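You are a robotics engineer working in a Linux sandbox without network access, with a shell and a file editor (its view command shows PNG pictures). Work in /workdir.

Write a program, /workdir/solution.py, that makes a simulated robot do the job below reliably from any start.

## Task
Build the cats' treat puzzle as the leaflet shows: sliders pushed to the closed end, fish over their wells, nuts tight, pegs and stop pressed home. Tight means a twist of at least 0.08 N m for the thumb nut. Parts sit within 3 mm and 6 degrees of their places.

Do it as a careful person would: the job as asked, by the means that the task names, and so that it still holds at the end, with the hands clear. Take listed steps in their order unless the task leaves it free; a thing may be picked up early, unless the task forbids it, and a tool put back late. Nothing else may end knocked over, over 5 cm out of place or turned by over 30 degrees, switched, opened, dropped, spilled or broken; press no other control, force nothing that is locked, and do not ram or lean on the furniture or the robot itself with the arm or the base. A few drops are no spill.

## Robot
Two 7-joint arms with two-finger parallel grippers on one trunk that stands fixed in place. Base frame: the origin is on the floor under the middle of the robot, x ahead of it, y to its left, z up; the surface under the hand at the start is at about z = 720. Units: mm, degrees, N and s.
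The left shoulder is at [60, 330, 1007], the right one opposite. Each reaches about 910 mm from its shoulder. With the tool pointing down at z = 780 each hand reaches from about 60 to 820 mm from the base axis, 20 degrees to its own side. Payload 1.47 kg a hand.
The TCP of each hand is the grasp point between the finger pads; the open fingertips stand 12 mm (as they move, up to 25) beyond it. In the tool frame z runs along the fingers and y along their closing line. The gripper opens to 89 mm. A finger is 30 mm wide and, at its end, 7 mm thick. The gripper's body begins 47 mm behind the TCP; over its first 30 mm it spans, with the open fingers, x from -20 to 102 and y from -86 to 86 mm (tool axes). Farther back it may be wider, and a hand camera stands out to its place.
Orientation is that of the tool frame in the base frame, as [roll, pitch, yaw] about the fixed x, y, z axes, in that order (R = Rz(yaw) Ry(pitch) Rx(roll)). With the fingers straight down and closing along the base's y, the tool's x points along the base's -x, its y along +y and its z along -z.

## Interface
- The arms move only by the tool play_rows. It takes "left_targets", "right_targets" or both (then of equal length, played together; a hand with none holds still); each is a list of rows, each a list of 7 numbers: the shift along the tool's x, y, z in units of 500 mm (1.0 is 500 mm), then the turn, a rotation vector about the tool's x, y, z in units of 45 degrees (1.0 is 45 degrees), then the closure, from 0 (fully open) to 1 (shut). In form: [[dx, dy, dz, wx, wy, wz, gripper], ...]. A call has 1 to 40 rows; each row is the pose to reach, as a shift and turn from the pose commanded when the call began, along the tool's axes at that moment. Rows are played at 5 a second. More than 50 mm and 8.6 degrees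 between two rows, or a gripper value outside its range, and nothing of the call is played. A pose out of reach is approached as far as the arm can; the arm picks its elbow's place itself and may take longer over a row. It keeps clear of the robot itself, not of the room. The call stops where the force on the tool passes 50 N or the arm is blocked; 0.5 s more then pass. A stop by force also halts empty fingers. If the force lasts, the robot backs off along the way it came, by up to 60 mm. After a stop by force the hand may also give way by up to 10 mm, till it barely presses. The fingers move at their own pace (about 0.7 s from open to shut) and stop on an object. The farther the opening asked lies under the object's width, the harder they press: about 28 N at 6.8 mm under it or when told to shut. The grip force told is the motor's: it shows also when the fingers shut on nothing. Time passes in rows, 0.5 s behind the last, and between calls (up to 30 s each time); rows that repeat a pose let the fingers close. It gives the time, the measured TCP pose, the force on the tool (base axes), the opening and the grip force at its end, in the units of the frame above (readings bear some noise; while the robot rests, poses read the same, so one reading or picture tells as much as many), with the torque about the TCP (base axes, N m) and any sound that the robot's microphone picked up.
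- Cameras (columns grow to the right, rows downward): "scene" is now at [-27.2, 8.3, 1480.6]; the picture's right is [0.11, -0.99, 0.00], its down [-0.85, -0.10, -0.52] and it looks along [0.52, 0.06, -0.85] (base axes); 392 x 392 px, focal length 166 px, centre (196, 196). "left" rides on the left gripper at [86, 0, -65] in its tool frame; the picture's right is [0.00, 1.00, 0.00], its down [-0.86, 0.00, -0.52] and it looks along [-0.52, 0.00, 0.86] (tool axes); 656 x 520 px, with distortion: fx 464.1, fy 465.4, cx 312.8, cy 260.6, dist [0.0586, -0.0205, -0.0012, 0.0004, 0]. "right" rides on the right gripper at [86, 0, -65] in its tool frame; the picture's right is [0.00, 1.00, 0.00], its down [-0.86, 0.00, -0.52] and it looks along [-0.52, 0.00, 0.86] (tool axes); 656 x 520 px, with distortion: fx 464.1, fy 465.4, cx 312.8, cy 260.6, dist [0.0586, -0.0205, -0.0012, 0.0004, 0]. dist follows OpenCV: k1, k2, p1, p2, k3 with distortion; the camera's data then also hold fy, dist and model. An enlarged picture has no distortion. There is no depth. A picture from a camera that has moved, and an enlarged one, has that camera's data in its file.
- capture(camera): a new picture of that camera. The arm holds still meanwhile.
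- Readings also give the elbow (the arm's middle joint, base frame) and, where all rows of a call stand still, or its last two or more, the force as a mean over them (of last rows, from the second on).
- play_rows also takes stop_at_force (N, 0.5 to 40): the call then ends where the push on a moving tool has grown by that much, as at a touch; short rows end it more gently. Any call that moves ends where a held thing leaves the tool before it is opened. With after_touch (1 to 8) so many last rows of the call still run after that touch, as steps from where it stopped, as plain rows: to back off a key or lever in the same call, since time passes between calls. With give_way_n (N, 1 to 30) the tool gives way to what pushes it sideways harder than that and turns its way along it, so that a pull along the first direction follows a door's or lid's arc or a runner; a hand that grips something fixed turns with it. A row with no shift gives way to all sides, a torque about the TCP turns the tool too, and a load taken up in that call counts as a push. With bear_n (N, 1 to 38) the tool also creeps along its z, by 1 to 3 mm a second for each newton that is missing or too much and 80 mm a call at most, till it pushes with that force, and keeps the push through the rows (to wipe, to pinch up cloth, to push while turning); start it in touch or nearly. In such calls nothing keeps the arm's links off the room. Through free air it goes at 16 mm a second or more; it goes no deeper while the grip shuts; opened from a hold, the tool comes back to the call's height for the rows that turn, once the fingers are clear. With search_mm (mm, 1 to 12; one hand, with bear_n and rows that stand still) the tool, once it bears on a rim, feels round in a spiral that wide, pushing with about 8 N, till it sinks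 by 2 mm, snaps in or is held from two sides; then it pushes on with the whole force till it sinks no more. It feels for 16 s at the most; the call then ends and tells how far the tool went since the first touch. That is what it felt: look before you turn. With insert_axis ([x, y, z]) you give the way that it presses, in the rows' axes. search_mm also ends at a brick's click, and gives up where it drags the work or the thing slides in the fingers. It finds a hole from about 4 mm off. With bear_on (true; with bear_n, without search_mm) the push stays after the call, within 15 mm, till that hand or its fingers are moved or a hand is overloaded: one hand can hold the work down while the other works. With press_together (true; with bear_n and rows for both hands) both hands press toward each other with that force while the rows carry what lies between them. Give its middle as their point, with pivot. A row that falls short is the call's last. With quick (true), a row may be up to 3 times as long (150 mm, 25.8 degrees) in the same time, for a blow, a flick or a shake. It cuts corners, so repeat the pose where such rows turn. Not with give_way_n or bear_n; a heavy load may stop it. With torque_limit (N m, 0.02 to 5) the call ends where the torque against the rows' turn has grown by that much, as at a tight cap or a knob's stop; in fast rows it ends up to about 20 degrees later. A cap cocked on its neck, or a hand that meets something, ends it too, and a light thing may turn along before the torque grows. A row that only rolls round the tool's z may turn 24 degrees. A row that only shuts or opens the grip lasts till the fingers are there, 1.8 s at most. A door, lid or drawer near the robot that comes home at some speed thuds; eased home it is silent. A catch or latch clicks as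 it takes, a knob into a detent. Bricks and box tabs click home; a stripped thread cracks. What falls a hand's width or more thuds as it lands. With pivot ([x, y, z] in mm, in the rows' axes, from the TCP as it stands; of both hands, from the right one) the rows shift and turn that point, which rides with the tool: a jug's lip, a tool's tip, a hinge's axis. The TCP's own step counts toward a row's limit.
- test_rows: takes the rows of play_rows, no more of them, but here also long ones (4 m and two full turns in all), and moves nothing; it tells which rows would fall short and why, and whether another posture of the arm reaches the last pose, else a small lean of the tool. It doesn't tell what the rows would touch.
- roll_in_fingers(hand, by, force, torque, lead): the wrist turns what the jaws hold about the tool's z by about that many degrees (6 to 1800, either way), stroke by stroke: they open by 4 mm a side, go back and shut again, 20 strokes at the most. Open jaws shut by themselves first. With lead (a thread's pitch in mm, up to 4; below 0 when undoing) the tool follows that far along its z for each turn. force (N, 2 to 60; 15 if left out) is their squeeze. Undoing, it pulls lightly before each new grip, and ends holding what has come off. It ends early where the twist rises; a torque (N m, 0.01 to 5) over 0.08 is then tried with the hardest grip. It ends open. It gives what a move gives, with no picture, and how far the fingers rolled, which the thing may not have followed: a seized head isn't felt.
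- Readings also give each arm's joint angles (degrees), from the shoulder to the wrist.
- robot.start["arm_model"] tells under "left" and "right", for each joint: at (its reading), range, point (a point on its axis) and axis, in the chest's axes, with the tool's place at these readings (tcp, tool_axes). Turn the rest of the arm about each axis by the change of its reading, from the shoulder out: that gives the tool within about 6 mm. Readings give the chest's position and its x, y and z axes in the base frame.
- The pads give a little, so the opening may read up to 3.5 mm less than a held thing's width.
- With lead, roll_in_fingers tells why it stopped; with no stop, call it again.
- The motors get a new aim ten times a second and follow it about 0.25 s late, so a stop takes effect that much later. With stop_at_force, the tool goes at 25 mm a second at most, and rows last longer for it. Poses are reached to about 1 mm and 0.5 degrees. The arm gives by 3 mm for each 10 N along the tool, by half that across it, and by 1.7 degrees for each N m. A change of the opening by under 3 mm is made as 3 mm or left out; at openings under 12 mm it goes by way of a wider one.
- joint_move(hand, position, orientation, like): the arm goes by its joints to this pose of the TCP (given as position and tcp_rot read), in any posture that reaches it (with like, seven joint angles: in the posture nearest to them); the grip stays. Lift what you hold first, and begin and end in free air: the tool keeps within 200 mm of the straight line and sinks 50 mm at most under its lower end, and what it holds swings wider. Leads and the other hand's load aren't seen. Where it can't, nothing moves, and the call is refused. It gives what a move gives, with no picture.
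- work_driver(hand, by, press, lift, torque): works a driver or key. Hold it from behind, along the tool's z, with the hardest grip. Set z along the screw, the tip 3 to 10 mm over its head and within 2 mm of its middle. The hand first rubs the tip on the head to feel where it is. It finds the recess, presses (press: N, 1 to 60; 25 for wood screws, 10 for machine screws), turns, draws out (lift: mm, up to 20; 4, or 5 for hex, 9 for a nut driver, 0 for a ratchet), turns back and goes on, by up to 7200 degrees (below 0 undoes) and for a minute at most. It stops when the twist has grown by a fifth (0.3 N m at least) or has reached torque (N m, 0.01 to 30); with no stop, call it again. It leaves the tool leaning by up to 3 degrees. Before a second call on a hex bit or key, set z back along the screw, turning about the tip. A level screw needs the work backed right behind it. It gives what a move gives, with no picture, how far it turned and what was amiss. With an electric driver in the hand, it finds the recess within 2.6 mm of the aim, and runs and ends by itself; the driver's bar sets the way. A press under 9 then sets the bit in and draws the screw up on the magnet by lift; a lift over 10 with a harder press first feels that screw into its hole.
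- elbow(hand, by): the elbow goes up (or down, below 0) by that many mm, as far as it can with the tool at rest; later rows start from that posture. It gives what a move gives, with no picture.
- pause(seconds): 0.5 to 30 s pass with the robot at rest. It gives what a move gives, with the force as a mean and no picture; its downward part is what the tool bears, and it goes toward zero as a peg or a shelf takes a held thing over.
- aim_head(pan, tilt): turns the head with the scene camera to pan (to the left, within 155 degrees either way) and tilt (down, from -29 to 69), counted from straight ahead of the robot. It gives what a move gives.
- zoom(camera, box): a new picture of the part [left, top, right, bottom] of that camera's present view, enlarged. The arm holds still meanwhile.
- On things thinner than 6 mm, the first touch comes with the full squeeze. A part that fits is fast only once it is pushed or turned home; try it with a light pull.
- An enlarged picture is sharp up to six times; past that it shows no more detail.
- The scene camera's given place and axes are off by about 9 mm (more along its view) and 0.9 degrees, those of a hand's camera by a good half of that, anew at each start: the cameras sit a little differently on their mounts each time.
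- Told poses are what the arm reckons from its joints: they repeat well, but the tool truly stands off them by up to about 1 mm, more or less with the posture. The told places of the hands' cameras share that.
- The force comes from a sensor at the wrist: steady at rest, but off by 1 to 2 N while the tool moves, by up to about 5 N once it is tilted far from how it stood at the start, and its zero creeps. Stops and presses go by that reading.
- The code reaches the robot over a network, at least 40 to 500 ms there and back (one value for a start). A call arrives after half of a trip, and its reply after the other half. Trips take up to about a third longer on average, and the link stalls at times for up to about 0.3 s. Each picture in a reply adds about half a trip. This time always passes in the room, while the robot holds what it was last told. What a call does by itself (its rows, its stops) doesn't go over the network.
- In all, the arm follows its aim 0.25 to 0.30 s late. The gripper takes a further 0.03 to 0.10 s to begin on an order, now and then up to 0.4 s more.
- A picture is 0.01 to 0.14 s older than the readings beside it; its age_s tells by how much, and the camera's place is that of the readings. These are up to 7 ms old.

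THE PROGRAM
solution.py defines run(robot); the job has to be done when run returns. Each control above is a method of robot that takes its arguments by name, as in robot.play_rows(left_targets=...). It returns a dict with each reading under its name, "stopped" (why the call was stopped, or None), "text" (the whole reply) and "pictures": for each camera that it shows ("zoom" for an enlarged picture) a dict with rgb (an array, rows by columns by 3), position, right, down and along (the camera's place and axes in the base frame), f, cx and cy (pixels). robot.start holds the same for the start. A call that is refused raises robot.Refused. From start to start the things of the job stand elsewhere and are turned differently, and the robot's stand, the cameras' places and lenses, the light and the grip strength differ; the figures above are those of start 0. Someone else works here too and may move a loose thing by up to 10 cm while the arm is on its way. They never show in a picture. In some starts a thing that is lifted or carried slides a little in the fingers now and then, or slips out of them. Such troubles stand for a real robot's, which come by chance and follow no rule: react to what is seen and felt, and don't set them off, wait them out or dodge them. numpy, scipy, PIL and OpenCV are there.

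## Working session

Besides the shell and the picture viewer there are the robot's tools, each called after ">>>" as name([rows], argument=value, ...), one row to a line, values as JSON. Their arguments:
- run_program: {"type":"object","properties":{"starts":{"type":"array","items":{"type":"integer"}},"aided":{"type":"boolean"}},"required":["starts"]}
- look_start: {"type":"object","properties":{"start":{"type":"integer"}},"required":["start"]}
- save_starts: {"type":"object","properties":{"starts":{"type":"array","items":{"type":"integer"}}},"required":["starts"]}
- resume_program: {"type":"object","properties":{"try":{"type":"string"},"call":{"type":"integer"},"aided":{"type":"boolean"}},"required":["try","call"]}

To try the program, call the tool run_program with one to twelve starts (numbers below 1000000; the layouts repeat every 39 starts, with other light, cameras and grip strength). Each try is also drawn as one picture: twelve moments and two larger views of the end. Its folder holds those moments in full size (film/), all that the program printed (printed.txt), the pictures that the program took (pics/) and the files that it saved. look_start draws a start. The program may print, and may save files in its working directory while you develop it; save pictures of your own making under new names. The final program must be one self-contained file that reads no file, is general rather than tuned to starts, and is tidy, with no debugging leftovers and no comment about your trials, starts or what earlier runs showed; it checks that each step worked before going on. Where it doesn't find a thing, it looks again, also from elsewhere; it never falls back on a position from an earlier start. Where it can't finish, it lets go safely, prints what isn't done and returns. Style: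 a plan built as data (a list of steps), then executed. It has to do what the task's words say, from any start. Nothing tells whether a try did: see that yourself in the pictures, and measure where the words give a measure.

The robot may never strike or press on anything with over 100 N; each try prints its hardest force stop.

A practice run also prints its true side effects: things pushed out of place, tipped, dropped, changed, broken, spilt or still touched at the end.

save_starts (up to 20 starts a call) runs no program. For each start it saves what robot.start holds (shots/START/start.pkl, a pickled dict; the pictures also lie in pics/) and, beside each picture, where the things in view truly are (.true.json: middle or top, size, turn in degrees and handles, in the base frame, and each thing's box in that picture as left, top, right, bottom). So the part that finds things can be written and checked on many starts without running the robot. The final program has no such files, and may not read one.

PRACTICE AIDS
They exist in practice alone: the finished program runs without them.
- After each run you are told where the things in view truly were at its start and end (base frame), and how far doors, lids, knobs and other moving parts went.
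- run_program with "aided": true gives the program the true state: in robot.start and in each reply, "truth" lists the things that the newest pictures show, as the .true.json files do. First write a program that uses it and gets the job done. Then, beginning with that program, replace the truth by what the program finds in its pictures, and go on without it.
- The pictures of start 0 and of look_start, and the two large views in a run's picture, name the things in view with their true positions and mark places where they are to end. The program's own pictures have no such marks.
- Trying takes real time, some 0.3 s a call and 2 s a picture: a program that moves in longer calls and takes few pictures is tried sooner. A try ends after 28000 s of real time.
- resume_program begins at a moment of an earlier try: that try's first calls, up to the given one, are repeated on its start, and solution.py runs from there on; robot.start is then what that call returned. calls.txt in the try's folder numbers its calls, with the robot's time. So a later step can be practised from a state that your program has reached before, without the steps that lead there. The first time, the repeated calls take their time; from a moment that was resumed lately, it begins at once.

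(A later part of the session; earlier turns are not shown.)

```bash
cd /workdir; cat src/a_head.py src/b_shapes.py src/c_vision.py
```

```text
"""Build the cats' treat puzzle in the order of its leaflet.

The hand cameras are calibrated on the board and on the fingers, and the table is surveyed.
Each step of PLAN then takes one part: a grasp that suits both ends of the trip is chosen with
a model of the arms, the part is looked at before it is taken and again in the fingers over its
place, it is set in by feel, and the result is checked in a picture.

Poses are 4 x 4 matrices in the base frame. Units are mm, degrees and N.
"""
import contextlib
import functools
import itertools
from collections import namedtuple

import cv2
import numpy as np
from scipy.ndimage import map_coordinates
from scipy.spatial.transform import Rotation

TABLE = 720.0
UP = np.array([0.0, 0.0, 1.0])


class Trouble(Exception):
    """Something did not go as planned; the step may be tried again."""


class OutOfReach(Trouble):
    """The arm has no posture for a pose."""


class Refused(Trouble):
    """The robot did not take a call."""


class Moved(Trouble):
    """Things are not where they were last seen; nothing was touched yet."""


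# ---------------------------------------------------------------- poses

def shift(x=0.0, y=0.0, z=0.0):
    pose = np.eye(4)
    pose[:3, 3] = x, y, z
    return pose


def turn(axis, angle):
    """The pose turned by angle about the x, y or z axis; angle may be an array."""
    i, j = {"x": (1, 2), "y": (2, 0), "z": (0, 1)}[axis]
    angle = np.radians(angle)
    pose = np.zeros(np.shape(angle) + (4, 4)) + np.eye(4)
    pose[..., i, i] = pose[..., j, j] = np.cos(angle)
    pose[..., j, i] = np.sin(angle)
    pose[..., i, j] = -np.sin(angle)
    return pose


def from_vector(vector):
    """The pose of a shift and a rotation vector."""
    pose = shift(*vector[:3])
    pose[:3, :3] = cv2.Rodrigues(np.radians(np.array(vector[3:6], float)))[0]
    return pose


def to_vector(pose):
    return np.r_[pose[:3, 3], Rotation.from_matrix(pose[:3, :3]).as_rotvec(degrees=True)]


def inverse(pose):
    result = np.eye(4)
    result[:3, :3] = pose[:3, :3].T
    result[:3, 3] = -pose[:3, 3] @ pose[:3, :3]
    return result


def placed(pose, points):
    return np.asarray(points, float) @ pose[:3, :3].T + pose[:3, 3]


def raised(pose, height):
    return shift(z=height) @ pose


def gap(a, b):
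    """The distance and the angle between two poses."""
    vector = to_vector(inverse(a) @ b)
    return np.linalg.norm(vector[:3]), np.linalg.norm(vector[3:])


def is_upright(pose):
    return pose[2, 2] > 0.9


def wrap(angle):
    return (angle + 180.0) % 360.0 - 180.0


def heading(vector):
    return np.degrees(np.arctan2(vector[1], vector[0]))


def angle_between(a, b):
    return np.degrees(np.arctan2(np.linalg.norm(np.cross(a, b)), np.dot(a, b)))


def pointing(side, lean=0.0):
    """Fingers down, the camera's side toward the heading side, fingers leant to that side."""
    return turn("z", side) @ turn("x", 180.0) @ turn("y", lean)


# ---------------------------------------------------------------- the kit

def ring(radius, z, x=0.0, y=0.0, count=32):
    angles = np.linspace(0, 2 * np.pi, count, endpoint=False)
    return np.c_[x + radius * np.cos(angles), y + radius * np.sin(angles), np.full(count, z)]


def turned(*profile):
    """The corners of a convex body of revolution, from (radius, z) pairs."""
    return np.vstack([ring(radius, z) for radius, z in profile])


def prism(half_outline, low, high):
    """The corners of a convex plate that is symmetric about its x axis."""
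    return np.array([(x, side * y, z) for x, y in half_outline for side in (1, -1)
                     for z in (low, high)], float)


def block(xs, ys, zs):
    return np.array(list(itertools.product(xs, ys, zs)), float)


# The board's frame: origin on the table under its middle, x toward the channel's open end.
BOARD_HALF = (160.0, 110.0)
BOARD_TOP = 29.0
FLOOR = 15.0
CHANNEL_Y, CHANNEL_HALF, CHANNEL_END, LIPS_END = -75.0, 20.75, -145.0, 88.0
BAY_X = 124.0
STOP_HOLE = (107.0, CHANNEL_Y)
PEG_HOLES = [(x, y) for x in (85.0, 132.0) for y in (75.0, 25.0, -25.0)]
STUDS = [(-135.0, -5.0), (-40.0, -5.0)]
STUD_TOP = 49.0
WELLS = [(-95.0, -5.0), (0.0, -5.0)]
RECESSES = {"teal cup": (-120.0, 70.0), "yellow cup": (-50.0, 70.0), "pink cup": (20.0, 70.0)}
HOLE_RADIUS, WELL_RADIUS, RECESS_RADIUS = 5.25, 11.0, 23.6
CUP_HEIGHTS = {"teal cup": 54.0, "yellow cup": 42.0, "pink cup": 32.0}
RACK_TOP = 14.0
RACK_HOLES = [(x, y) for x in (-45.0, 0.0, 45.0) for y in (-22.5, 22.5)]
STEM, FISH_THICK, LID_PLUG = 9.0, 10.0, 6.0
# How far a pin stands out of its hole in the board before it is pressed home.
PIN_PROUD = 4.0
# The leaflet's frame: origin under the middle of its lower edge, x toward its back.
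LEAFLET_HALF, LEAFLET_DEPTH, LEAFLET_HEIGHT = 210.0, 193.0, 265.0
LEAFLET_RIDGE = 135.0
LEAFLET_STEPS = [block((x, LEAFLET_DEPTH), (-LEAFLET_HALF, LEAFLET_HALF),
                       (min(1, (x + 9) / LEAFLET_RIDGE) * LEAFLET_HEIGHT,)) for x in range(0, 135, 9)]
LEAFLET = np.vstack([block((-6, LEAFLET_DEPTH), (-LEAFLET_HALF - 8, LEAFLET_HALF + 8), (0,)), LEAFLET_STEPS[-1]])
BOARD = block((-BOARD_HALF[0], BOARD_HALF[0]), (-BOARD_HALF[1], BOARD_HALF[1]), (0, BOARD_TOP))

PAD_HALF = 15.5
ROUND, HALF_TURN, ONE_WAY = range(0, 360, 15), (0, 180), (0,)

# pose: the tool in the part's frame; spins: turns about the part's z that give a like grasp;
# final: whether the part can be set in with it, or only be moved on the table;
# askew: how far the closing fingers turn a lying pin into line.
Grasp = namedtuple("Grasp", "pose width spins cost final askew", defaults=[0])
# pieces: convex bodies; rest: how it lies on the table; symmetry: turns about its z that
# leave it the same; yaws: the turns on the table that look different.
Kind = namedtuple("Kind", "name colour count pieces rest symmetry yaws grasps")


def fingertip(opening):
    """How far the fingertips stand beyond the TCP."""
    return np.interp(opening, (0, 16, 24, 36, 60, 75, 89), (24.6, 25.3, 25.1, 24.1, 20.8, 17.2, 12.1))


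def pinch(width, lowest, lean=0.0, past=None):
    """The tool gripping across the z axis, its pads down to lowest and that far past the axis."""
    past = PAD_HALF + abs(lean) / 4 if past is None else past
    sine, cosine = np.sin(np.radians(abs(lean))), np.cos(np.radians(lean))
    tip = shift(np.sign(lean) * (past - PAD_HALF * cosine), 0, lowest + PAD_HALF * sine)
    return tip @ pointing(0, lean) @ shift(z=-fingertip(width))


def upright_grasps(width, lowest, spins=ROUND, steepest=35):
    return [Grasp(pinch(width, lowest, lean), width, spins, abs(lean) / 10, abs(lean) <= steepest)
            for lean in (0, 20, -20, 35)]


def fish_grasps():
    return [grasp._replace(pose=shift(20) @ turn("z", side) @ grasp.pose)
            for grasp in upright_grasps(36, 2, ONE_WAY) for side in HALF_TURN]


# The lean and askew with which a lying pin is moved on the table.
LYING_GRASPS = [(0, 0), (25, 0), (45, 0), (60, 0), (55, 20), (55, -20)]


def pin(name, colour, count, radius, crown, leans):
    """A peg or the stop: a body on a stem, which lies on the table."""
    pieces = [turned((radius, STEM), *crown), turned((3.8, 0), (4.9, 1.1), (4.9, STEM))]
    width, length = 2 * radius, crown[-1][1]
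    taper = heading((crown[0][1] - STEM, radius - crown[0][0]))
    rest = shift(STEM - length / 2, 0, radius) @ turn("y", 90 + taper) @ shift(z=-STEM)
    grasps = [Grasp(pinch(width, 25), width, ROUND, 0, True)]
    grasps += [Grasp(pinch(width, 21.5, lean, past), width, ROUND, lean / 10, True) for lean, past in ((20, 24), (35, 21))]
    grasps += [Grasp(pinch(width, STEM + 2, lean, radius - 1.5), width, HALF_TURN, cost, True)
               for lean, cost in leans]
    for side, (lean, askew) in itertools.product(range(0, 360, 90), LYING_GRASPS):
        across = side % 180 == 0
        span, middle = (width, STEM / 3) if across else (length, 0)
        pose = inverse(rest) @ shift(middle) @ turn("z", side) @ pinch(span, 1.5, lean)
        if across or not askew:
            grasps.append(Grasp(pose, span, ONE_WAY, lean / 25 + abs(askew) / 4 + (0 if across else 3), False, askew))
    return Kind(name, colour, count, pieces, rest, ROUND, ROUND, grasps)


def standing(name, colour, count, pieces, grasps, symmetry=ROUND):
    yaws = {ROUND: ONE_WAY, HALF_TURN: range(0, 180, 15), ONE_WAY: ROUND}[symmetry]
    return Kind(name, colour, count, pieces, np.eye(4), symmetry, yaws, grasps)


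def knob(radius, low, high):
    return turned((radius, low), (radius, high - 2.8), (radius - 0.8, high - 0.8), (radius - 2.8, high))


FIN = np.array([(x, y, z) for x, y in [(56, 0), (56, 6), (69.6, 14.6), (66, 0)] for z in (0, FISH_THICK)])

KINDS = {kind.name: kind for kind in [
    standing("slider", "blue", 3, [prism([(25, 16), (21, 20), (-21, 20), (-25, 16)], 0, 5.8), knob(8, 5.8, 32)],
             upright_grasps(16, 17), HALF_TURN),
    pin("stop", "red", 1, 11, [(11, 33.2), (10.2, 35.2), (8.3, 36)], [(60, 0), (55, 1), (-30, 2), (-35, 2)]),
    standing("fish", "orange", 2,
             [prism([(-14, 0), (-9, 9), (2, 15), (20, 18), (40, 15), (56, 6)], 0, FISH_THICK), FIN, FIN * [1, -1, 1]],
             fish_grasps(), ONE_WAY),
    standing("nut", "white", 2, [turned((12.5, 0), (12.5, 12), (10.8, 16))], upright_grasps(24, 4, steepest=0)),
    pin("peg", "green", 6, 8, [(7.4, 38.1), (6.4, 43.4), (5.1, 45.4), (2.8, 46.6), (0, 47)],
        [(60, 0), (55, 1), (65, 1), (-30, 2), (-35, 2)]),
    *[standing(name, name.split()[0], 1, [turned((23, 0), (23, height))],
               upright_grasps(46, max(17, height - 22))) for name, height in CUP_HEIGHTS.items()],
    standing("lid", "brown", 3,
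             [turned((19, 0), (19, LID_PLUG)), turned((24, LID_PLUG), (24, 9.2), (23.3, 10)), knob(7.3, 10, 27)],
             upright_grasps(14, 12.5)),
    standing("rack", "brown", 1, [block((-65, 65), (-40, 40), (0, RACK_TOP))], [], HALF_TURN),
]}

# ---------------------------------------------------------------- pictures

# Each colour is one or more ranges of hue (degrees), saturation and value (0 to 1).
COLOURS = {
    "grey": [((-61, 301), (-1, 0.08), (0.24, 2))],
    "wood": [((27, 46), (0.3, 0.7), (0.25, 2)), ((27, 60), (0.2, 0.7), (0.88, 2))],
    "brown": [((10, 28), (0.2, 0.72), (0.08, 0.7))],
    "orange": [((15, 36), (0.69, 2), (0.3, 2)), ((18, 31), (0.42, 2), (0.7, 2))],
    "yellow": [((36, 62), (0.62, 2), (0.1, 2)), ((39, 62), (0.35, 2), (0.1, 0.88))],
    "green": [((85, 135), (0.2, 2), (0.08, 2))],
    "teal": [((160, 192), (0.2, 2), (0.05, 2))],
    "blue": [((205, 232), (0.22, 2), (0.08, 2))],
    "pink": [((-35, -6), (0.17, 0.75), (0.1, 2))],
    "red": [((-6, 12), (0.35, 2), (0.1, 2))],
}


def camera_pose(picture):
    pose = shift(*picture["position"])
    axes = np.c_[picture["right"], picture["down"], picture["along"]]
    pose[:3, :3] = Rotation.from_matrix(axes).as_matrix()
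    return pose


class View:
    """A picture with its camera."""

    def __init__(self, picture, correction=np.eye(4), gains=None):
        self.told = camera_pose(picture)
        self.pose = self.told @ correction
        self.focal = np.array([picture["f"], picture.get("fy", picture["f"])])
        self.centre = np.array([picture["cx"], picture["cy"]]) - 0.5
        self.dist = np.array(picture.get("dist", np.zeros(5)), float)
        rgb = cv2.GaussianBlur(picture["rgb"].astype(np.float32), (0, 0), 0.7)
        self.gains = self.white_balance(rgb) if gains is None else gains
        self.rgb = rgb * self.gains
        self.shape = rgb.shape[:2]
        hue, self.saturation, self.value = cv2.split(cv2.cvtColor(self.rgb / 255, cv2.COLOR_RGB2HSV))
        self.hue = np.where(hue > 300, hue - 360, hue)
        dark = (self.value < 0.24) & (self.saturation * self.value < 0.05)
        self.fingers = self.joined_to_the_foot(dark)
        self.masks = {}

    @staticmethod
    def white_balance(rgb):
        """The gains that make the table grey."""
        pixels = rgb[::4, ::4].reshape(-1, 3)
        top, bottom = pixels.max(axis=1), pixels.min(axis=1)
        greys = pixels[(top > 70) & (top < 215) & (bottom > 0.76 * top)]
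        if len(greys) < 100:
            return np.ones(3, np.float32)
        return np.median(greys[:, 1:2] / greys, axis=0)

    @staticmethod
    def joined_to_the_foot(mask):
        """The blobs that reach the picture's lower edge, as the fingers do."""
        _, labels = cv2.connectedComponents(cv2.morphologyEx(mask.view(np.uint8), cv2.MORPH_OPEN, np.ones((5, 5))))
        return np.isin(labels, labels[-1][labels[-1] > 0])

    def bright(self):
        """Pixels that are whiter than the table around them."""
        blue, pale = self.rgb[..., 2], (self.saturation < 0.15) & (self.value > 0.27)
        level = np.percentile(blue[pale], 40) if pale.mean() > 0.15 else 110
        around = np.clip(np.where(pale, blue, level)[::8, ::8], 0, 1.15 * level)
        around = cv2.medianBlur(np.minimum(around, 255).astype(np.uint8), 31)
        return (blue > 1.2 * cv2.resize(around, self.shape[::-1])) & (self.saturation < 0.25)

    def white(self):
        """White plastic is bright in the light and has a warm tint in the shade."""
        red, green, blue = cv2.split(cv2.GaussianBlur(self.rgb, (0, 0), 1.0))
        warm = ((red + green) / 2 > 1.045 * blue) & (self.saturation < 0.27) & (self.value > 0.27)
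        return cv2.morphologyEx((warm | self.bright()).view(np.uint8), cv2.MORPH_OPEN,
                                np.ones((5, 5))).view(bool)

    def mask(self, colour):
        if colour not in self.masks:
            channels = self.hue, self.saturation, self.value
            self.masks[colour] = self.white() if colour == "white" else np.any(
                [np.all([(low < channel) & (channel < high) for channel, (low, high) in zip(channels, box)],
                        axis=0) for box in COLOURS[colour]], axis=0) & ~self.fingers
        return self.masks[colour]

    def project(self, points, camera=None):
        """Pixels of points; those far outside the field of view land far outside the picture."""
        local = placed(inverse(self.pose if camera is None else camera), points)
        x, y = np.moveaxis(local[..., :2] / np.maximum(local[..., 2:], 5.0), -1, 0)
        k1, k2, p1, p2 = self.dist[:4]
        r2 = np.minimum(x * x + y * y, 1.2)
        radial = 1 + k1 * r2 + k2 * r2 * r2
        u = x * radial + 2 * p1 * x * y + p2 * (r2 + 2 * x * x)
        v = y * radial + 2 * p2 * x * y + p1 * (r2 + 2 * y * y)
        return np.stack([u, v], axis=-1) * self.focal + self.centre

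    def rays(self, pixels):
        scaled = (np.reshape(pixels, (-1, 1, 2)) - self.centre) / self.focal
        ideal = cv2.undistortPoints(scaled, np.eye(3), self.dist)[:, 0]
        return np.c_[ideal, np.ones(len(ideal))] @ self.pose[:3, :3].T

    def on_level(self, pixels, z):
        """Where the rays of pixels meet the level z."""
        rays, eye = self.rays(pixels), self.pose[:3, 3]
        return eye + rays * ((z - eye[2]) / np.minimum(rays[:, 2:], -1e-3))

    def inside(self, pixels, margin=3):
        return ((pixels > margin) & (pixels < np.array(self.shape[::-1]) - 1 - margin)).all(axis=-1)

    def sample(self, image, pixels):
        return map_coordinates(image, [pixels[..., 1], pixels[..., 0]], order=1, mode="nearest",
                               output=np.float32)

    def silhouette(self, pieces, pose, camera=None):
        """The pixels that a body of convex pieces covers."""
        image = np.zeros(self.shape, np.uint8)
        for piece in pieces:
            pixels = np.clip(self.project(placed(pose, piece), camera), -4000, 4000)
            hull = cv2.convexHull(np.round(pixels * 16).astype(np.int32))
            cv2.fillConvexPoly(image, hull, 1, shift=4)
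        return image.astype(bool)


# ---------------------------------------------------------------- fitting models to edges

STEP = 0.5
EDGE_NOISE = 1.5
Matches = namedtuple("Matches", "points pixels normals tried")


def strongest(response, steps, least):
    """Per row, where the response peaks (near the middle is preferred) and whether it counts."""
    rows = np.arange(len(response))
    weighted = response * (1 - 0.5 * (steps / steps[-1]) ** 2)
    k = weighted[:, 1:-1].argmax(axis=1) + 1
    before, peak, after = (response[rows, k + i] for i in (-1, 0, 1))
    bend = np.minimum(before - 2 * peak + after, -1e-6)
    offsets = steps[k] + STEP * np.clip((before - after) / (2 * bend), -1, 1)
    return offsets, peak > least


def match_falls(view, image, edges, pose, reach, ground, camera=None):
    """Match model edges to places where image falls on leaving the material marked in ground."""
    points, outward, ground = edges[:, :3], edges[:, 3:], ground.view(np.uint8)
    pixels = view.project(placed(pose, points), camera)
    along = view.project(placed(pose, points + 0.1 * np.cross(outward[:, 3:], outward[:, :3])),
                         camera) - pixels
    across = view.project(placed(pose, points + 0.1 * outward[:, :3]), camera) - pixels
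    normals = along[:, ::-1] * [1, -1]
    normals *= np.sign((normals * across).sum(axis=1, keepdims=True))
    normals /= np.linalg.norm(normals, axis=1, keepdims=True) + 1e-9
    steps = np.arange(-reach - 1, reach + 1.01, STEP)
    lines = pixels[:, None] + normals[:, None] * steps[:, None]
    fall = view.sample(image, lines - normals[:, None]) - view.sample(image, lines + normals[:, None])
    fall *= view.sample(ground, lines - 3 * normals[:, None]) > 0.5
    offsets, good = strongest(fall, steps, 10.0)
    tried = view.inside(pixels, reach + 4) & (view.sample(ground, lines).max(axis=1) > 0.5)
    good &= tried
    found = pixels + normals * offsets[:, None]
    return Matches(points[good], found[good], normals[good], int(tried.sum()))


def misfit(view, matches, pose, camera=None):
    """How many pixels each matched edge lies off its model."""
    pixels = view.project(placed(pose, matches.points), camera)
    return ((pixels - matches.pixels) * matches.normals).sum(axis=1)


def solve(residuals, start, sigmas, softness, rounds=3):
    """Robust Gauss-Newton; sigmas tell how far from zero each unknown is expected."""
    x, sigmas = np.array(start, float), np.asarray(sigmas, float)
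    errors = residuals(x)
    slopes = np.array([residuals(x + step) - errors for step in 0.01 * np.eye(len(x))]).T / 0.01
    for _ in range(rounds):
        weighted = slopes.T / (1 + (errors / softness) ** 2) / EDGE_NOISE ** 2
        x -= np.linalg.solve(weighted @ slopes + np.diag(sigmas ** -2), weighted @ errors + x / sigmas ** 2)
        errors = residuals(x)
    return x


def straight_edge(a, b, outward, spacing=8.0, face=UP):
    """Points along an edge of a face, each with the direction off the face and its normal."""
    count = max(3, int(np.linalg.norm(np.subtract(b, a)) / spacing))
    points = np.linspace(a, b, count + 2)[1:-1]
    return np.c_[points, np.tile(np.r_[outward, face], (count, 1))]


def hole_edge(centre, radius, z, count=16):
    return np.c_[ring(radius, z, *centre, count), -ring(1.0, 0.0, count=count), np.tile(UP, (count, 1))]


def widened(mask, pixels):
    return cv2.dilate(mask.view(np.uint8), np.ones((2 * pixels + 1,) * 2)).view(bool)


def board_edges():
    (x, y), z = BOARD_HALF, BOARD_TOP
    inner, outer = CHANNEL_Y + CHANNEL_HALF, CHANNEL_Y - CHANNEL_HALF
    lines = [((-x, -y), (x, -y), (0, -1)), ((-x, y), (x, y), (0, 1)), ((-x, -y), (-x, y), (-1, 0)),
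             ((x, inner), (x, y), (1, 0)), ((CHANNEL_END, inner), (LIPS_END, inner), (0, -1)),
             ((CHANNEL_END, outer), (LIPS_END, outer), (0, 1)),
             ((CHANNEL_END, outer), (CHANNEL_END, inner), (1, 0))]
    return np.vstack([straight_edge((*a, z), (*b, z), (*outward, 0)) for a, b, outward in lines]
                     + [hole_edge(centre, HOLE_RADIUS, z) for centre in PEG_HOLES]
                     + [hole_edge(centre, WELL_RADIUS, z) for centre in WELLS]
                     + [hole_edge(centre, RECESS_RADIUS, z, 24) for centre in RECESSES.values()]
                     + [hole_edge(STOP_HOLE, HOLE_RADIUS, FLOOR)])


EdgeModel = namedtuple("EdgeModel", "colour edges")
BOARD_EDGES = EdgeModel("wood", board_edges())
RACK_EDGES = EdgeModel("brown", np.vstack([hole_edge(centre, 5.8, RACK_TOP, 32) for centre in RACK_HOLES]))


def match_edges(view, model, pose, reach, hidden, camera=None):
    pixels = view.project(placed(pose, model.edges[:, :3]), camera)
    shown = view.sample(hidden.view(np.uint8), pixels) < 0.5
    return match_falls(view, view.rgb[..., 0], model.edges[shown], pose, reach, view.mask(model.colour), camera)


def finger_edges():
    """Edges of the fully open fingers in the tool's frame, as the hand camera sees them."""
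    edges = []
    for side in (1, -1):
        y, inward = side * 45.3, (0, -side, 0)
        edges += [straight_edge((-12, y, 11.1), (12, y, 11.1), UP, 1.2, inward),
                  straight_edge((-16, y, -10), (-16, y, 8), (-1, 0, 0), 1.2, inward),
                  straight_edge((15, side * 46, 9.9), (15, side * 51, 9.9), UP, 0.4, (1, 0, 0))]
    return np.vstack(edges)


FINGER_EDGES = finger_edges()


def match_outline(view, mask, pieces, pose, reach, hidden):
    """Match the outline of a body of convex pieces to the rim of mask, or to any edge if that is None."""
    hulls = []
    for piece in pieces:
        pixels = view.project(placed(pose, piece))
        order = cv2.convexHull(pixels.astype(np.float32), returnPoints=False)[:, 0]
        sides = np.roll(pixels[order], -1, axis=0) - pixels[order]
        lengths = np.linalg.norm(sides, axis=1) + 1e-9
        hulls.append((piece[order], pixels[order], sides[:, ::-1] * [1, -1] / lengths[:, None], lengths))
    spacing = max(2.0, sum(hull[3].sum() for hull in hulls) / 200)
    points, normals = [], []
    for corners, _, outward, lengths in hulls:
        ends = np.cumsum(lengths)
        marks = np.arange(0, ends[-1], spacing)
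        side = np.searchsorted(ends, marks)
        share = (1 - (ends[side] - marks) / lengths[side])[:, None]
        along = corners[side] * (1 - share) + np.roll(corners, -1, axis=0)[side] * share
        beside = view.project(placed(pose, along)) + 2.5 * outward[side]
        free = np.ones(len(along), bool)
        for _, other, directions, _ in hulls:
            free &= (beside @ directions.T - (other * directions).sum(axis=1)).max(axis=1) > 0
        points.append(along[free])
        normals.append(outward[side][free])
    points, normals = np.vstack(points), np.vstack(normals)
    pixels = view.project(placed(pose, points))
    steps = np.arange(-reach - 1, reach + 1.01, STEP)
    lines, unit = pixels[:, None] + normals[:, None] * steps[:, None], normals[:, None]
    change = np.array([view.sample(channel, lines - unit) - view.sample(channel, lines + unit)
                       for channel in np.moveaxis(view.rgb, 2, 0)])
    change = np.linalg.norm(change - 0.75 * change.mean(axis=0), axis=0)
    hidden = hidden.view(np.uint8)
    if mask is not None:
        inner, outer = (view.sample(mask.view(np.uint8), lines + away * unit) for away in (-2.5, 3))
        change *= (inner > 0.5) & (outer < 0.5)
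    change *= view.sample(hidden, lines + 2 * unit) < 0.5
    offsets, good = strongest(change, steps, 2.5)
    tried = view.inside(pixels) & (view.sample(hidden, pixels + 2 * normals) < 0.5)
    good &= tried
    found = pixels + normals * offsets[:, None]
    return Matches(points[good], found[good], normals[good], int(tried.sum()))
```

```bash
cd /workdir; cat src/d_find.py src/e_arm.py
```

```text
# ---------------------------------------------------------------- finding things

AREA = np.array([[170.0, -680.0], [1130.0, 680.0]])
CELL, BORDER = 4.0, 240.0
Sighting = namedtuple("Sighting", "pose quality")


def grid(low, high):
    xs, ys = (np.arange(a, b, CELL) for a, b in zip(low, high))
    return np.stack(np.meshgrid(xs, ys, [0.0], indexing="ij"), axis=-1)[:, :, 0]


GRID = grid(AREA[0] - BORDER, AREA[1] + BORDER)


def in_area(point):
    return bool(np.all((AREA[0] < point[:2]) & (point[:2] < AREA[1])))


def centre_of(kind, pose):
    corners = np.vstack(kind.pieces)
    return placed(pose, (corners.min(axis=0) + corners.max(axis=0)) / 2)


def slid(pose, step, about):
    """The pose moved level by step = (x, y, turn about the vertical through a point)."""
    return shift(*step[:2]) @ shift(*about) @ turn("z", step[2]) @ shift(*-about) @ pose


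def twisted(kind, pose, angle):
    """The pose of a part after a turn about the vertical through its middle."""
    return slid(pose, (0, 0, angle), centre_of(kind, pose)) if angle else pose


def from_above(views, masks, z):
    """For each cell of GRID on the level z: 1 where the masks show, -1 where not, 0 if unseen."""
    votes, seen = np.zeros((2,) + GRID.shape[:2], np.float32)
    for view, mask in zip(views, masks):
        pixels = view.project(GRID + z * UP)
        clear = view.inside(pixels) & (view.sample(view.fingers.view(np.uint8), pixels) < 0.5)
        votes += clear * (2 * view.sample(mask.view(np.uint8), pixels) - 1)
        seen += clear
    return votes / np.maximum(seen, 1)


def search_flat(votes, pattern, yaws):
    """Where a pattern best fits a map from above, and how well (up to 1)."""
    patch = grid((-BORDER, -BORDER), (BORDER + 1, BORDER + 1))
    best = Sighting(None, -np.inf)
    for yaw in yaws:
        template = pattern(*np.moveaxis(placed(turn("z", -yaw), patch), -1, 0)[:2]).astype(np.float32)
        scores = cv2.matchTemplate(votes, template / abs(template).sum(), cv2.TM_CCORR)
        i, j = np.unravel_index(scores.argmax(), scores.shape)
        if scores[i, j] > best.quality:
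            best = Sighting(shift(*GRID[i, j, :2] + BORDER, TABLE) @ turn("z", yaw), scores[i, j])
    return best


def board_pattern(x, y):
    outside = np.maximum(abs(x) - BOARD_HALF[0], abs(y) - BOARD_HALF[1])
    return np.select([outside < -20, outside < 0, outside < 24], [0.3, 1.0, -1.0])


def leaflet_pattern(x, y):
    outside = np.maximum(-x, abs(y) - LEAFLET_HALF)
    return np.select([x > 32, outside < 0, outside < 32], [0.0, 1.0, -1.0])


def search_board(view):
    """The board's rough pose; the coloured recesses and the dark lips tell which way round."""
    wood = view.mask("wood") | view.mask("orange")
    pose, quality = search_flat(from_above([view], [wood], TABLE + BOARD_TOP), board_pattern, range(0, 180, 4))

    def marks(candidate):
        spots = [(name.split()[0], ring(8, FLOOR, *centre)) for name, centre in RECESSES.items()]
        spots += [("brown", block(range(-130, 80, 10), (CHANNEL_Y - 17, CHANNEL_Y + 17), (BOARD_TOP,)))]
        return sum(view.sample(view.mask(colour).view(np.uint8), view.project(placed(candidate, points))).mean()
                   for colour, points in spots)

    return Sighting(max([pose, pose @ turn("z", 180.0)], key=marks), quality)


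def search_leaflet(views):
    paper = [view.bright() for view in views]
    return search_flat(from_above(views, paper, TABLE), leaflet_pattern, range(-36, 37, 3))


def fit(view, match, pose_at, sigmas, reaches):
    """Adjust the unknowns of pose_at till the edges fit; the quality is the share of them that do."""
    x = np.zeros(len(sigmas))
    for reach in reaches:
        matches = match(pose_at(x), reach)
        x = solve(lambda at: misfit(view, matches, pose_at(at)), x, sigmas, reach / 3)
    return Sighting(pose_at(x), (abs(misfit(view, matches, pose_at(x))) < 1.5).sum() / (matches.tried + 8))


def fit_edges(view, model, pose, hidden, about, sigmas, reaches):
    """Refine the pose of the board or the rack, most exactly near the point about."""
    return fit(view, lambda at, reach: match_edges(view, model, at, reach, hidden),
               lambda x: slid(pose, x, about), sigmas, reaches)


def calibrate(views, tools, board):
    """How a hand's camera truly sits, and the board, from views of it with the fingers open."""
    mount = from_vector(np.mean([to_vector(inverse(tool) @ view.told) for tool, view in zip(tools, views)], axis=0))
    darkness = -np.max([view.rgb.max(axis=2) for view in views], axis=0)
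    sigmas = np.r_[50, 50, 50, 5, 5, 5, 1, 1, 1, np.tile([0.5, 0.5, 0.5, 0.03, 0.03, 0.03], len(views))]

    def unpack(x):
        correction = from_vector(x[3:9])
        cameras = [view.told @ correction @ from_vector(wobble) for view, wobble in zip(views, x[9:].reshape(-1, 6))]
        return slid(board, x[:3], board[:3, 3]), cameras, correction

    def residuals(x):
        pose, cameras, correction = unpack(x)
        return np.concatenate([misfit(view, found, pose, camera) for view, found, camera in zip(views, edges, cameras)]
                              + [misfit(views[0], fingers, np.eye(4), mount @ correction)])

    x = np.zeros(len(sigmas))
    poses = [fit_edges(view, BOARD_EDGES, board, view.fingers, board[:3, 3], (30, 30, 5), (30, 20, 12, 6)).pose
             for view in views]
    cameras, correction = [view.told for view in views], np.eye(4)
    for reach in (8, 8, 4, 2, 2):
        edges = [match_edges(view, BOARD_EDGES, pose, reach, view.fingers, camera)
                 for view, pose, camera in zip(views, poses, cameras)]
        fingers = match_falls(views[0], darkness, FINGER_EDGES, np.eye(4), 3 * reach, darkness > -70, mount @ correction)
        x = solve(residuals, x, sigmas, reach / 4, rounds=5)
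        pose, cameras, correction = unpack(x)
        poses = [pose] * len(views)
    quality = (abs(residuals(x)) < 1).sum() / (sum(found.tried for found in edges) + fingers.tried + 8)
    return correction, Sighting(pose, quality)


def overlap(view, pieces, pose, mask, hidden):
    """The share of a part that is in sight, and the share of that which has its colour."""
    pixels = np.vstack([view.project(placed(pose, piece)) for piece in pieces])
    body = view.silhouette(pieces, pose)
    shown = body & ~hidden
    return view.inside(pixels, 0).mean() * shown.sum() / (body.sum() + 1), (shown & mask).sum() / (shown.sum() + 1)


def fit_outline(view, pieces, pose_at, sigmas, reaches, mask, hidden):
    return fit(view, lambda at, reach: match_outline(view, mask, pieces, at, reach, hidden), pose_at, sigmas, reaches)


def fit_any_edges(view, pieces, pose_at, sigmas, hidden):
    """Fit without regard to colour, which fails in the shade and in light thrown back by the wood."""
    pose = fit_outline(view, pieces, pose_at, sigmas, (10, 6, 3), None, hidden).pose
    matches = match_outline(view, None, pieces, pose, 8, hidden)
    return Sighting(pose, (abs(misfit(view, matches, pose)) < 1.5).sum() / (matches.tried + 8))


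def fit_part(view, kind, pose, mask, hidden, reaches=(6, 3, 2)):
    """Refine the pose of a part at rest."""
    turns = len(kind.yaws) > 1 and is_upright(pose) == is_upright(kind.rest)
    start, about = pose, centre_of(kind, pose)
    pose, quality = fit_outline(view, kind.pieces, lambda x: slid(start, x, about), (10, 10, 10 if turns else 0.01),
                                reaches, mask, hidden)
    shown, coloured = overlap(view, kind.pieces, pose, mask, hidden)
    return Sighting(pose, quality * coloured ** 2 * min(1.0, shown / 0.7) ** 2)


def either_way(view, kind, seen, mask, hidden):
    """A pin that is seen end on looks alike both ways round; such a sighting counts for less."""
    turned_round = fit_part(view, kind, twisted(kind, seen.pose, 180), mask, hidden, (12, 6, 3, 2))
    worse, better = sorted([seen, turned_round], key=lambda sighting: sighting.quality)
    return Sighting(better.pose, better.quality * np.interp(better.quality - worse.quality, (0.08, 0.2), (0.5, 1)))


def on_the_table(view, kind, pose):
    """Whether the table shows around a part, and not the floor."""
    centre = centre_of(kind, pose)
    radius = np.linalg.norm(placed(pose, np.vstack(kind.pieces)) - centre, axis=1).max()
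    pixels = view.project(ring(radius + 12, TABLE, *centre[:2]))
    pixels = pixels[view.inside(pixels) & (view.sample(view.value, pixels) > 0.24)]
    return len(pixels) > 0 and (view.sample(view.saturation, pixels) < 0.1).mean() > 0.3


def best_templates(view, kind, rests, score, corner, scale):
    """The rests, each moved to where its silhouette collects most of score, the best first."""
    found = []
    for rest in rests:
        outlines = [view.project(placed(rest, piece)) for piece in kind.pieces]
        low, high = np.vstack(outlines).min(axis=0), np.vstack(outlines).max(axis=0)
        template = np.zeros(np.minimum(np.ceil((high - low) * scale).astype(int)[::-1] + 1, score.shape), np.uint8)
        for outline in outlines:
            hull = cv2.convexHull(np.round((outline - low) * scale * 16).astype(np.int32))
            cv2.fillConvexPoly(template, hull, 1, shift=4)
        _, total, _, at = cv2.minMaxLoc(cv2.matchTemplate(score, template.astype(np.float32), cv2.TM_CCORR))
        centre = centre_of(kind, rest)
        moved = view.project(centre) + corner + (np.array(at) + 0.5) / scale - 0.5 - low
        found.append((total, shift(*view.on_level(moved, centre[2])[0] - centre) @ rest))
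    return [pose for _, pose in sorted(found, key=lambda item: -item[0])]


def find_parts(view, kind, z, ignored):
    """Sightings of the parts of a kind that rest on the level z, outside the ignored pixels."""
    mask, hidden = view.mask(kind.colour) & ~ignored, view.fingers
    count, labels, boxes, middles = cv2.connectedComponentsWithStats(mask.view(np.uint8))
    middle = centre_of(kind, kind.rest)
    sightings = []
    for label in np.flatnonzero(boxes[1:, 4] > 60) + 1:
        spot = view.on_level(middles[label], z + middle[2])[0]
        if not in_area(spot) or angle_between(view.pose[:3, 3] - spot, UP) > 65:
            continue
        rests = [shift(*spot) @ turn("z", yaw) @ shift(*-middle) @ kind.rest for yaw in kind.yaws]
        area = view.silhouette(kind.pieces, rests[0]).sum()
        blob = labels == label
        size = int(1.5 * np.sqrt(area))
        left, top, width, height = boxes[label, :4]
        while 0.4 * area < blob.sum() < 8 * area:
            score = np.pad(np.where(blob, 1, np.where(hidden, 0, -1)).astype(np.float32), size)
            score = score[top:top + height + 2 * size, left:left + width + 2 * size]
            scale = min(1.0, 50 / size)
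            score = cv2.resize(score, None, fx=scale, fy=scale, interpolation=cv2.INTER_AREA)
            guesses = best_templates(view, kind, rests, score, np.array([left, top]) - size, scale)
            best = max((fit_part(view, kind, pose, mask, hidden) for pose in guesses[:3]), key=lambda s: s.quality)
            if best.quality < 0.35:
                break
            sightings.append(best if is_upright(kind.rest) else either_way(view, kind, best, mask, hidden))
            blob &= ~view.silhouette(kind.pieces, best.pose)
    return sightings


# ---------------------------------------------------------------- a model of the arms

SIDES = {"left": 1, "right": -1}
UPPER_ARM = np.array([52.5, 0.0, 293.0])
FOREARM = np.array([-77.5, 0.0, 342.5])
WRIST_TO_TCP = np.array([-76.0, 0.0, 247.0])
JOINT_LOW = np.array([-175, -116, -175, -3, -175, -95, -175.0])
JOINT_HIGH = np.array([175, 118, 175, 181, 175, 178, 175.0])
LAST_JOINT = np.arange(-172.0, 173.0, 2.0)
UNDO_LAST_JOINT = turn("z", -LAST_JOINT - 180)[:, :3, :3]
FULL_OPENING = 89.0


def shoulder(side):
    return np.array([60.0, 330.0 * SIDES[side], 1007.0])


def joint_signs(side):
    """The left arm counts every other joint the other way round."""
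    return np.array([-SIDES[side], 1] * 4)[:7]


def links(side, joints):
    """The frames of the elbow, the wrist and the tool."""
    q = joints * joint_signs(side)
    elbow = shift(*shoulder(side)) @ turn("z", q[0]) @ turn("y", q[1]) @ turn("z", q[2]) @ shift(*UPPER_ARM)
    wrist = elbow @ turn("y", q[3]) @ shift(*FOREARM) @ turn("z", q[4]) @ turn("y", q[5])
    return elbow, wrist, wrist @ shift(*WRIST_TO_TCP) @ turn("z", q[6] + 180)


def posture(side, tool):
    """The easiest joint angles that reach a pose and how awkward they are, or (None, inf)."""
    hand = tool[:3, :3] @ UNDO_LAST_JOINT
    back = shoulder(side) - tool[:3, 3] + hand @ WRIST_TO_TCP
    upper, fore = np.linalg.norm(UPPER_ARM), np.linalg.norm(FOREARM)
    stretch = ((back ** 2).sum(axis=1) - upper ** 2 - fore ** 2) / (2 * upper * fore)
    near = stretch < 0.985
    if not near.any():
        return None, np.inf
    hand, back, stretch, q7 = hand[near], back[near], stretch[near], LAST_JOINT[near]
    q4 = np.degrees(np.arccos(np.maximum(stretch, -1)) + np.arctan2(*UPPER_ARM[::2]) - np.arctan2(*FOREARM[::2]))
    unbend = turn("y", -q4)[:, :3, :3]
    in_forearm, in_hand = -(unbend @ UPPER_ARM + FOREARM), np.einsum("nji,nj->ni", hand, back)
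    sine = -in_hand[:, 1] / in_forearm[:, 0]
    q5 = np.degrees(np.arcsin(np.clip(sine, -1, 1)))
    q6 = wrap(np.degrees(np.arctan2(in_forearm[:, 0] * np.cos(np.radians(q5)), in_forearm[:, 2])
                         - np.arctan2(in_hand[:, 0], in_hand[:, 2])))
    arm = hand @ (turn("y", -q6) @ turn("z", -q5))[:, :3, :3] @ unbend
    way = np.where(arm[:, 2, 0] > 0, -1, 1)
    q1 = np.degrees(np.arctan2(way * arm[:, 1, 2], way * arm[:, 0, 2]))
    q2 = way * np.degrees(np.arccos(np.clip(arm[:, 2, 2], -1, 1)))
    q3 = np.degrees(np.arctan2(way * arm[:, 2, 1], -way * arm[:, 2, 0]))
    joints = np.c_[q1, q2, q3, q4, q5, q6, q7]
    room = np.minimum(joints - JOINT_LOW, JOINT_HIGH - joints).min(axis=1)
    cost = ((q5 / 45) ** 2 + (q3 / 60) ** 2 + (np.maximum(0, 45 - room) / 16) ** 2
            + (np.maximum(0, stretch - 0.85) / 0.07) ** 2)
    cost[(abs(sine) > 0.97) | (room < 8) | (arm[:, 2] @ UPPER_ARM < -40)] = np.inf
    best = cost.argmin()
    return (joints[best] * joint_signs(side), cost[best]) if np.isfinite(cost[best]) else (None, np.inf)


def skin(xs, ys, zs, spacing=12.0):
    """Points on the faces of a box."""
    points = block(*[np.linspace(low, high, 2 + int(abs(high - low) / spacing)) for low, high in (xs, ys, zs)])
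    return points[((points == points.min(axis=0)) | (points == points.max(axis=0))).any(axis=1)]


HOUSING = np.vstack([skin((-25, 25), (-53, 53), (-75, -42)), skin((-38, 38), (-53, 53), (-150, -70), 18),
                     skin((-61, -30), (-18, 18), (-113, -69)), skin((40, 108), (-21, 21), (-103, -53))])
BALL = np.array([point / np.linalg.norm(point) for point in skin((-1, 1), (-1, 1), (-1, 1), 0.9)])


@functools.lru_cache(maxsize=None)
def gripper_points(*openings):
    """Points on the gripper in the tool's frame, with the fingers at each of these openings."""
    points = [HOUSING]
    for opening in openings:
        half, tip, knuckle = opening / 2, fingertip(opening), np.interp(opening, (0, FULL_OPENING), (60, 88))
        finger = np.vstack([skin((-PAD_HALF, PAD_HALF), (half, half + 7), (tip - 38, tip), 8),
                            skin((-10, 10), (half + 7, half + 14), (tip - 45, tip - 8)),
                            skin((-14, 14), (half + 14, half + 32), (-45, -18)),
                            skin((-14, 14), (half + 32, knuckle), (-60, -31))])
        points += [finger, finger * [1, -1, 1]]
    return np.vstack(points)


def arm_points(side, joints):
    """Points on the wrist and the forearm."""
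    elbow, wrist, _ = links(side, joints)
    centres = np.vstack([placed(wrist, [(0, -40, 0), (0, 40, 0), (-76, 0, 0), (-76, 0, 40), (-76, 0, 80)]),
                         np.linspace(wrist[:3, 3], elbow[:3, 3], 8)])
    return (centres[:, None] + 52 * BALL).reshape(-1, 3)


class Relief:
    """How high things stand over each spot of the table, widened by several margins."""

    CELL, CORNER, SHAPE = 2.0, np.array([0.0, -900.0]), (900, 650)
    MARGINS = (0, 4, 8, 14, 26)

    def __init__(self, bodies):
        heights = np.full(self.SHAPE, TABLE, np.float32)
        for corners in sorted(bodies, key=lambda corners: corners[:, 2].max()):
            hull = cv2.convexHull(np.round((corners[:, :2] - self.CORNER) / self.CELL * 16).astype(np.int32))
            cv2.fillConvexPoly(heights, hull, float(corners[:, 2].max()), shift=4)
        self.maps = [cv2.dilate(heights, cv2.getStructuringElement(cv2.MORPH_ELLIPSE, (margin + 1,) * 2))
                     for margin in self.MARGINS]

    def clearances(self, points):
        """For each margin, how far the points stand above everything."""
        cells = np.round((points[:, :2] - self.CORNER) / self.CELL).astype(int)
        columns, rows = np.clip(cells, 0, np.array(self.SHAPE[::-1]) - 1).T
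        return np.array([(points[:, 2] - heights[rows, columns]).min() for heights in self.maps])

    def judge(self, side, tool, openings):
        """The posture for a pose and its cost, which is infinite out of reach or in collision."""
        free = self.clearances(placed(tool, gripper_points(*openings))) > 0
        joints, cost = posture(side, tool) if free[0] else (None, np.inf)
        if joints is None:
            return None, np.inf
        arm_free = self.clearances(arm_points(side, joints)) > (0, 4, 8, 12, 20)
        return joints, cost + ~free @ (0, 8, 2, 1, 0.3) + ~arm_free @ (0, 0, 4, 2, 1) + (0 if arm_free[1] else np.inf)
```

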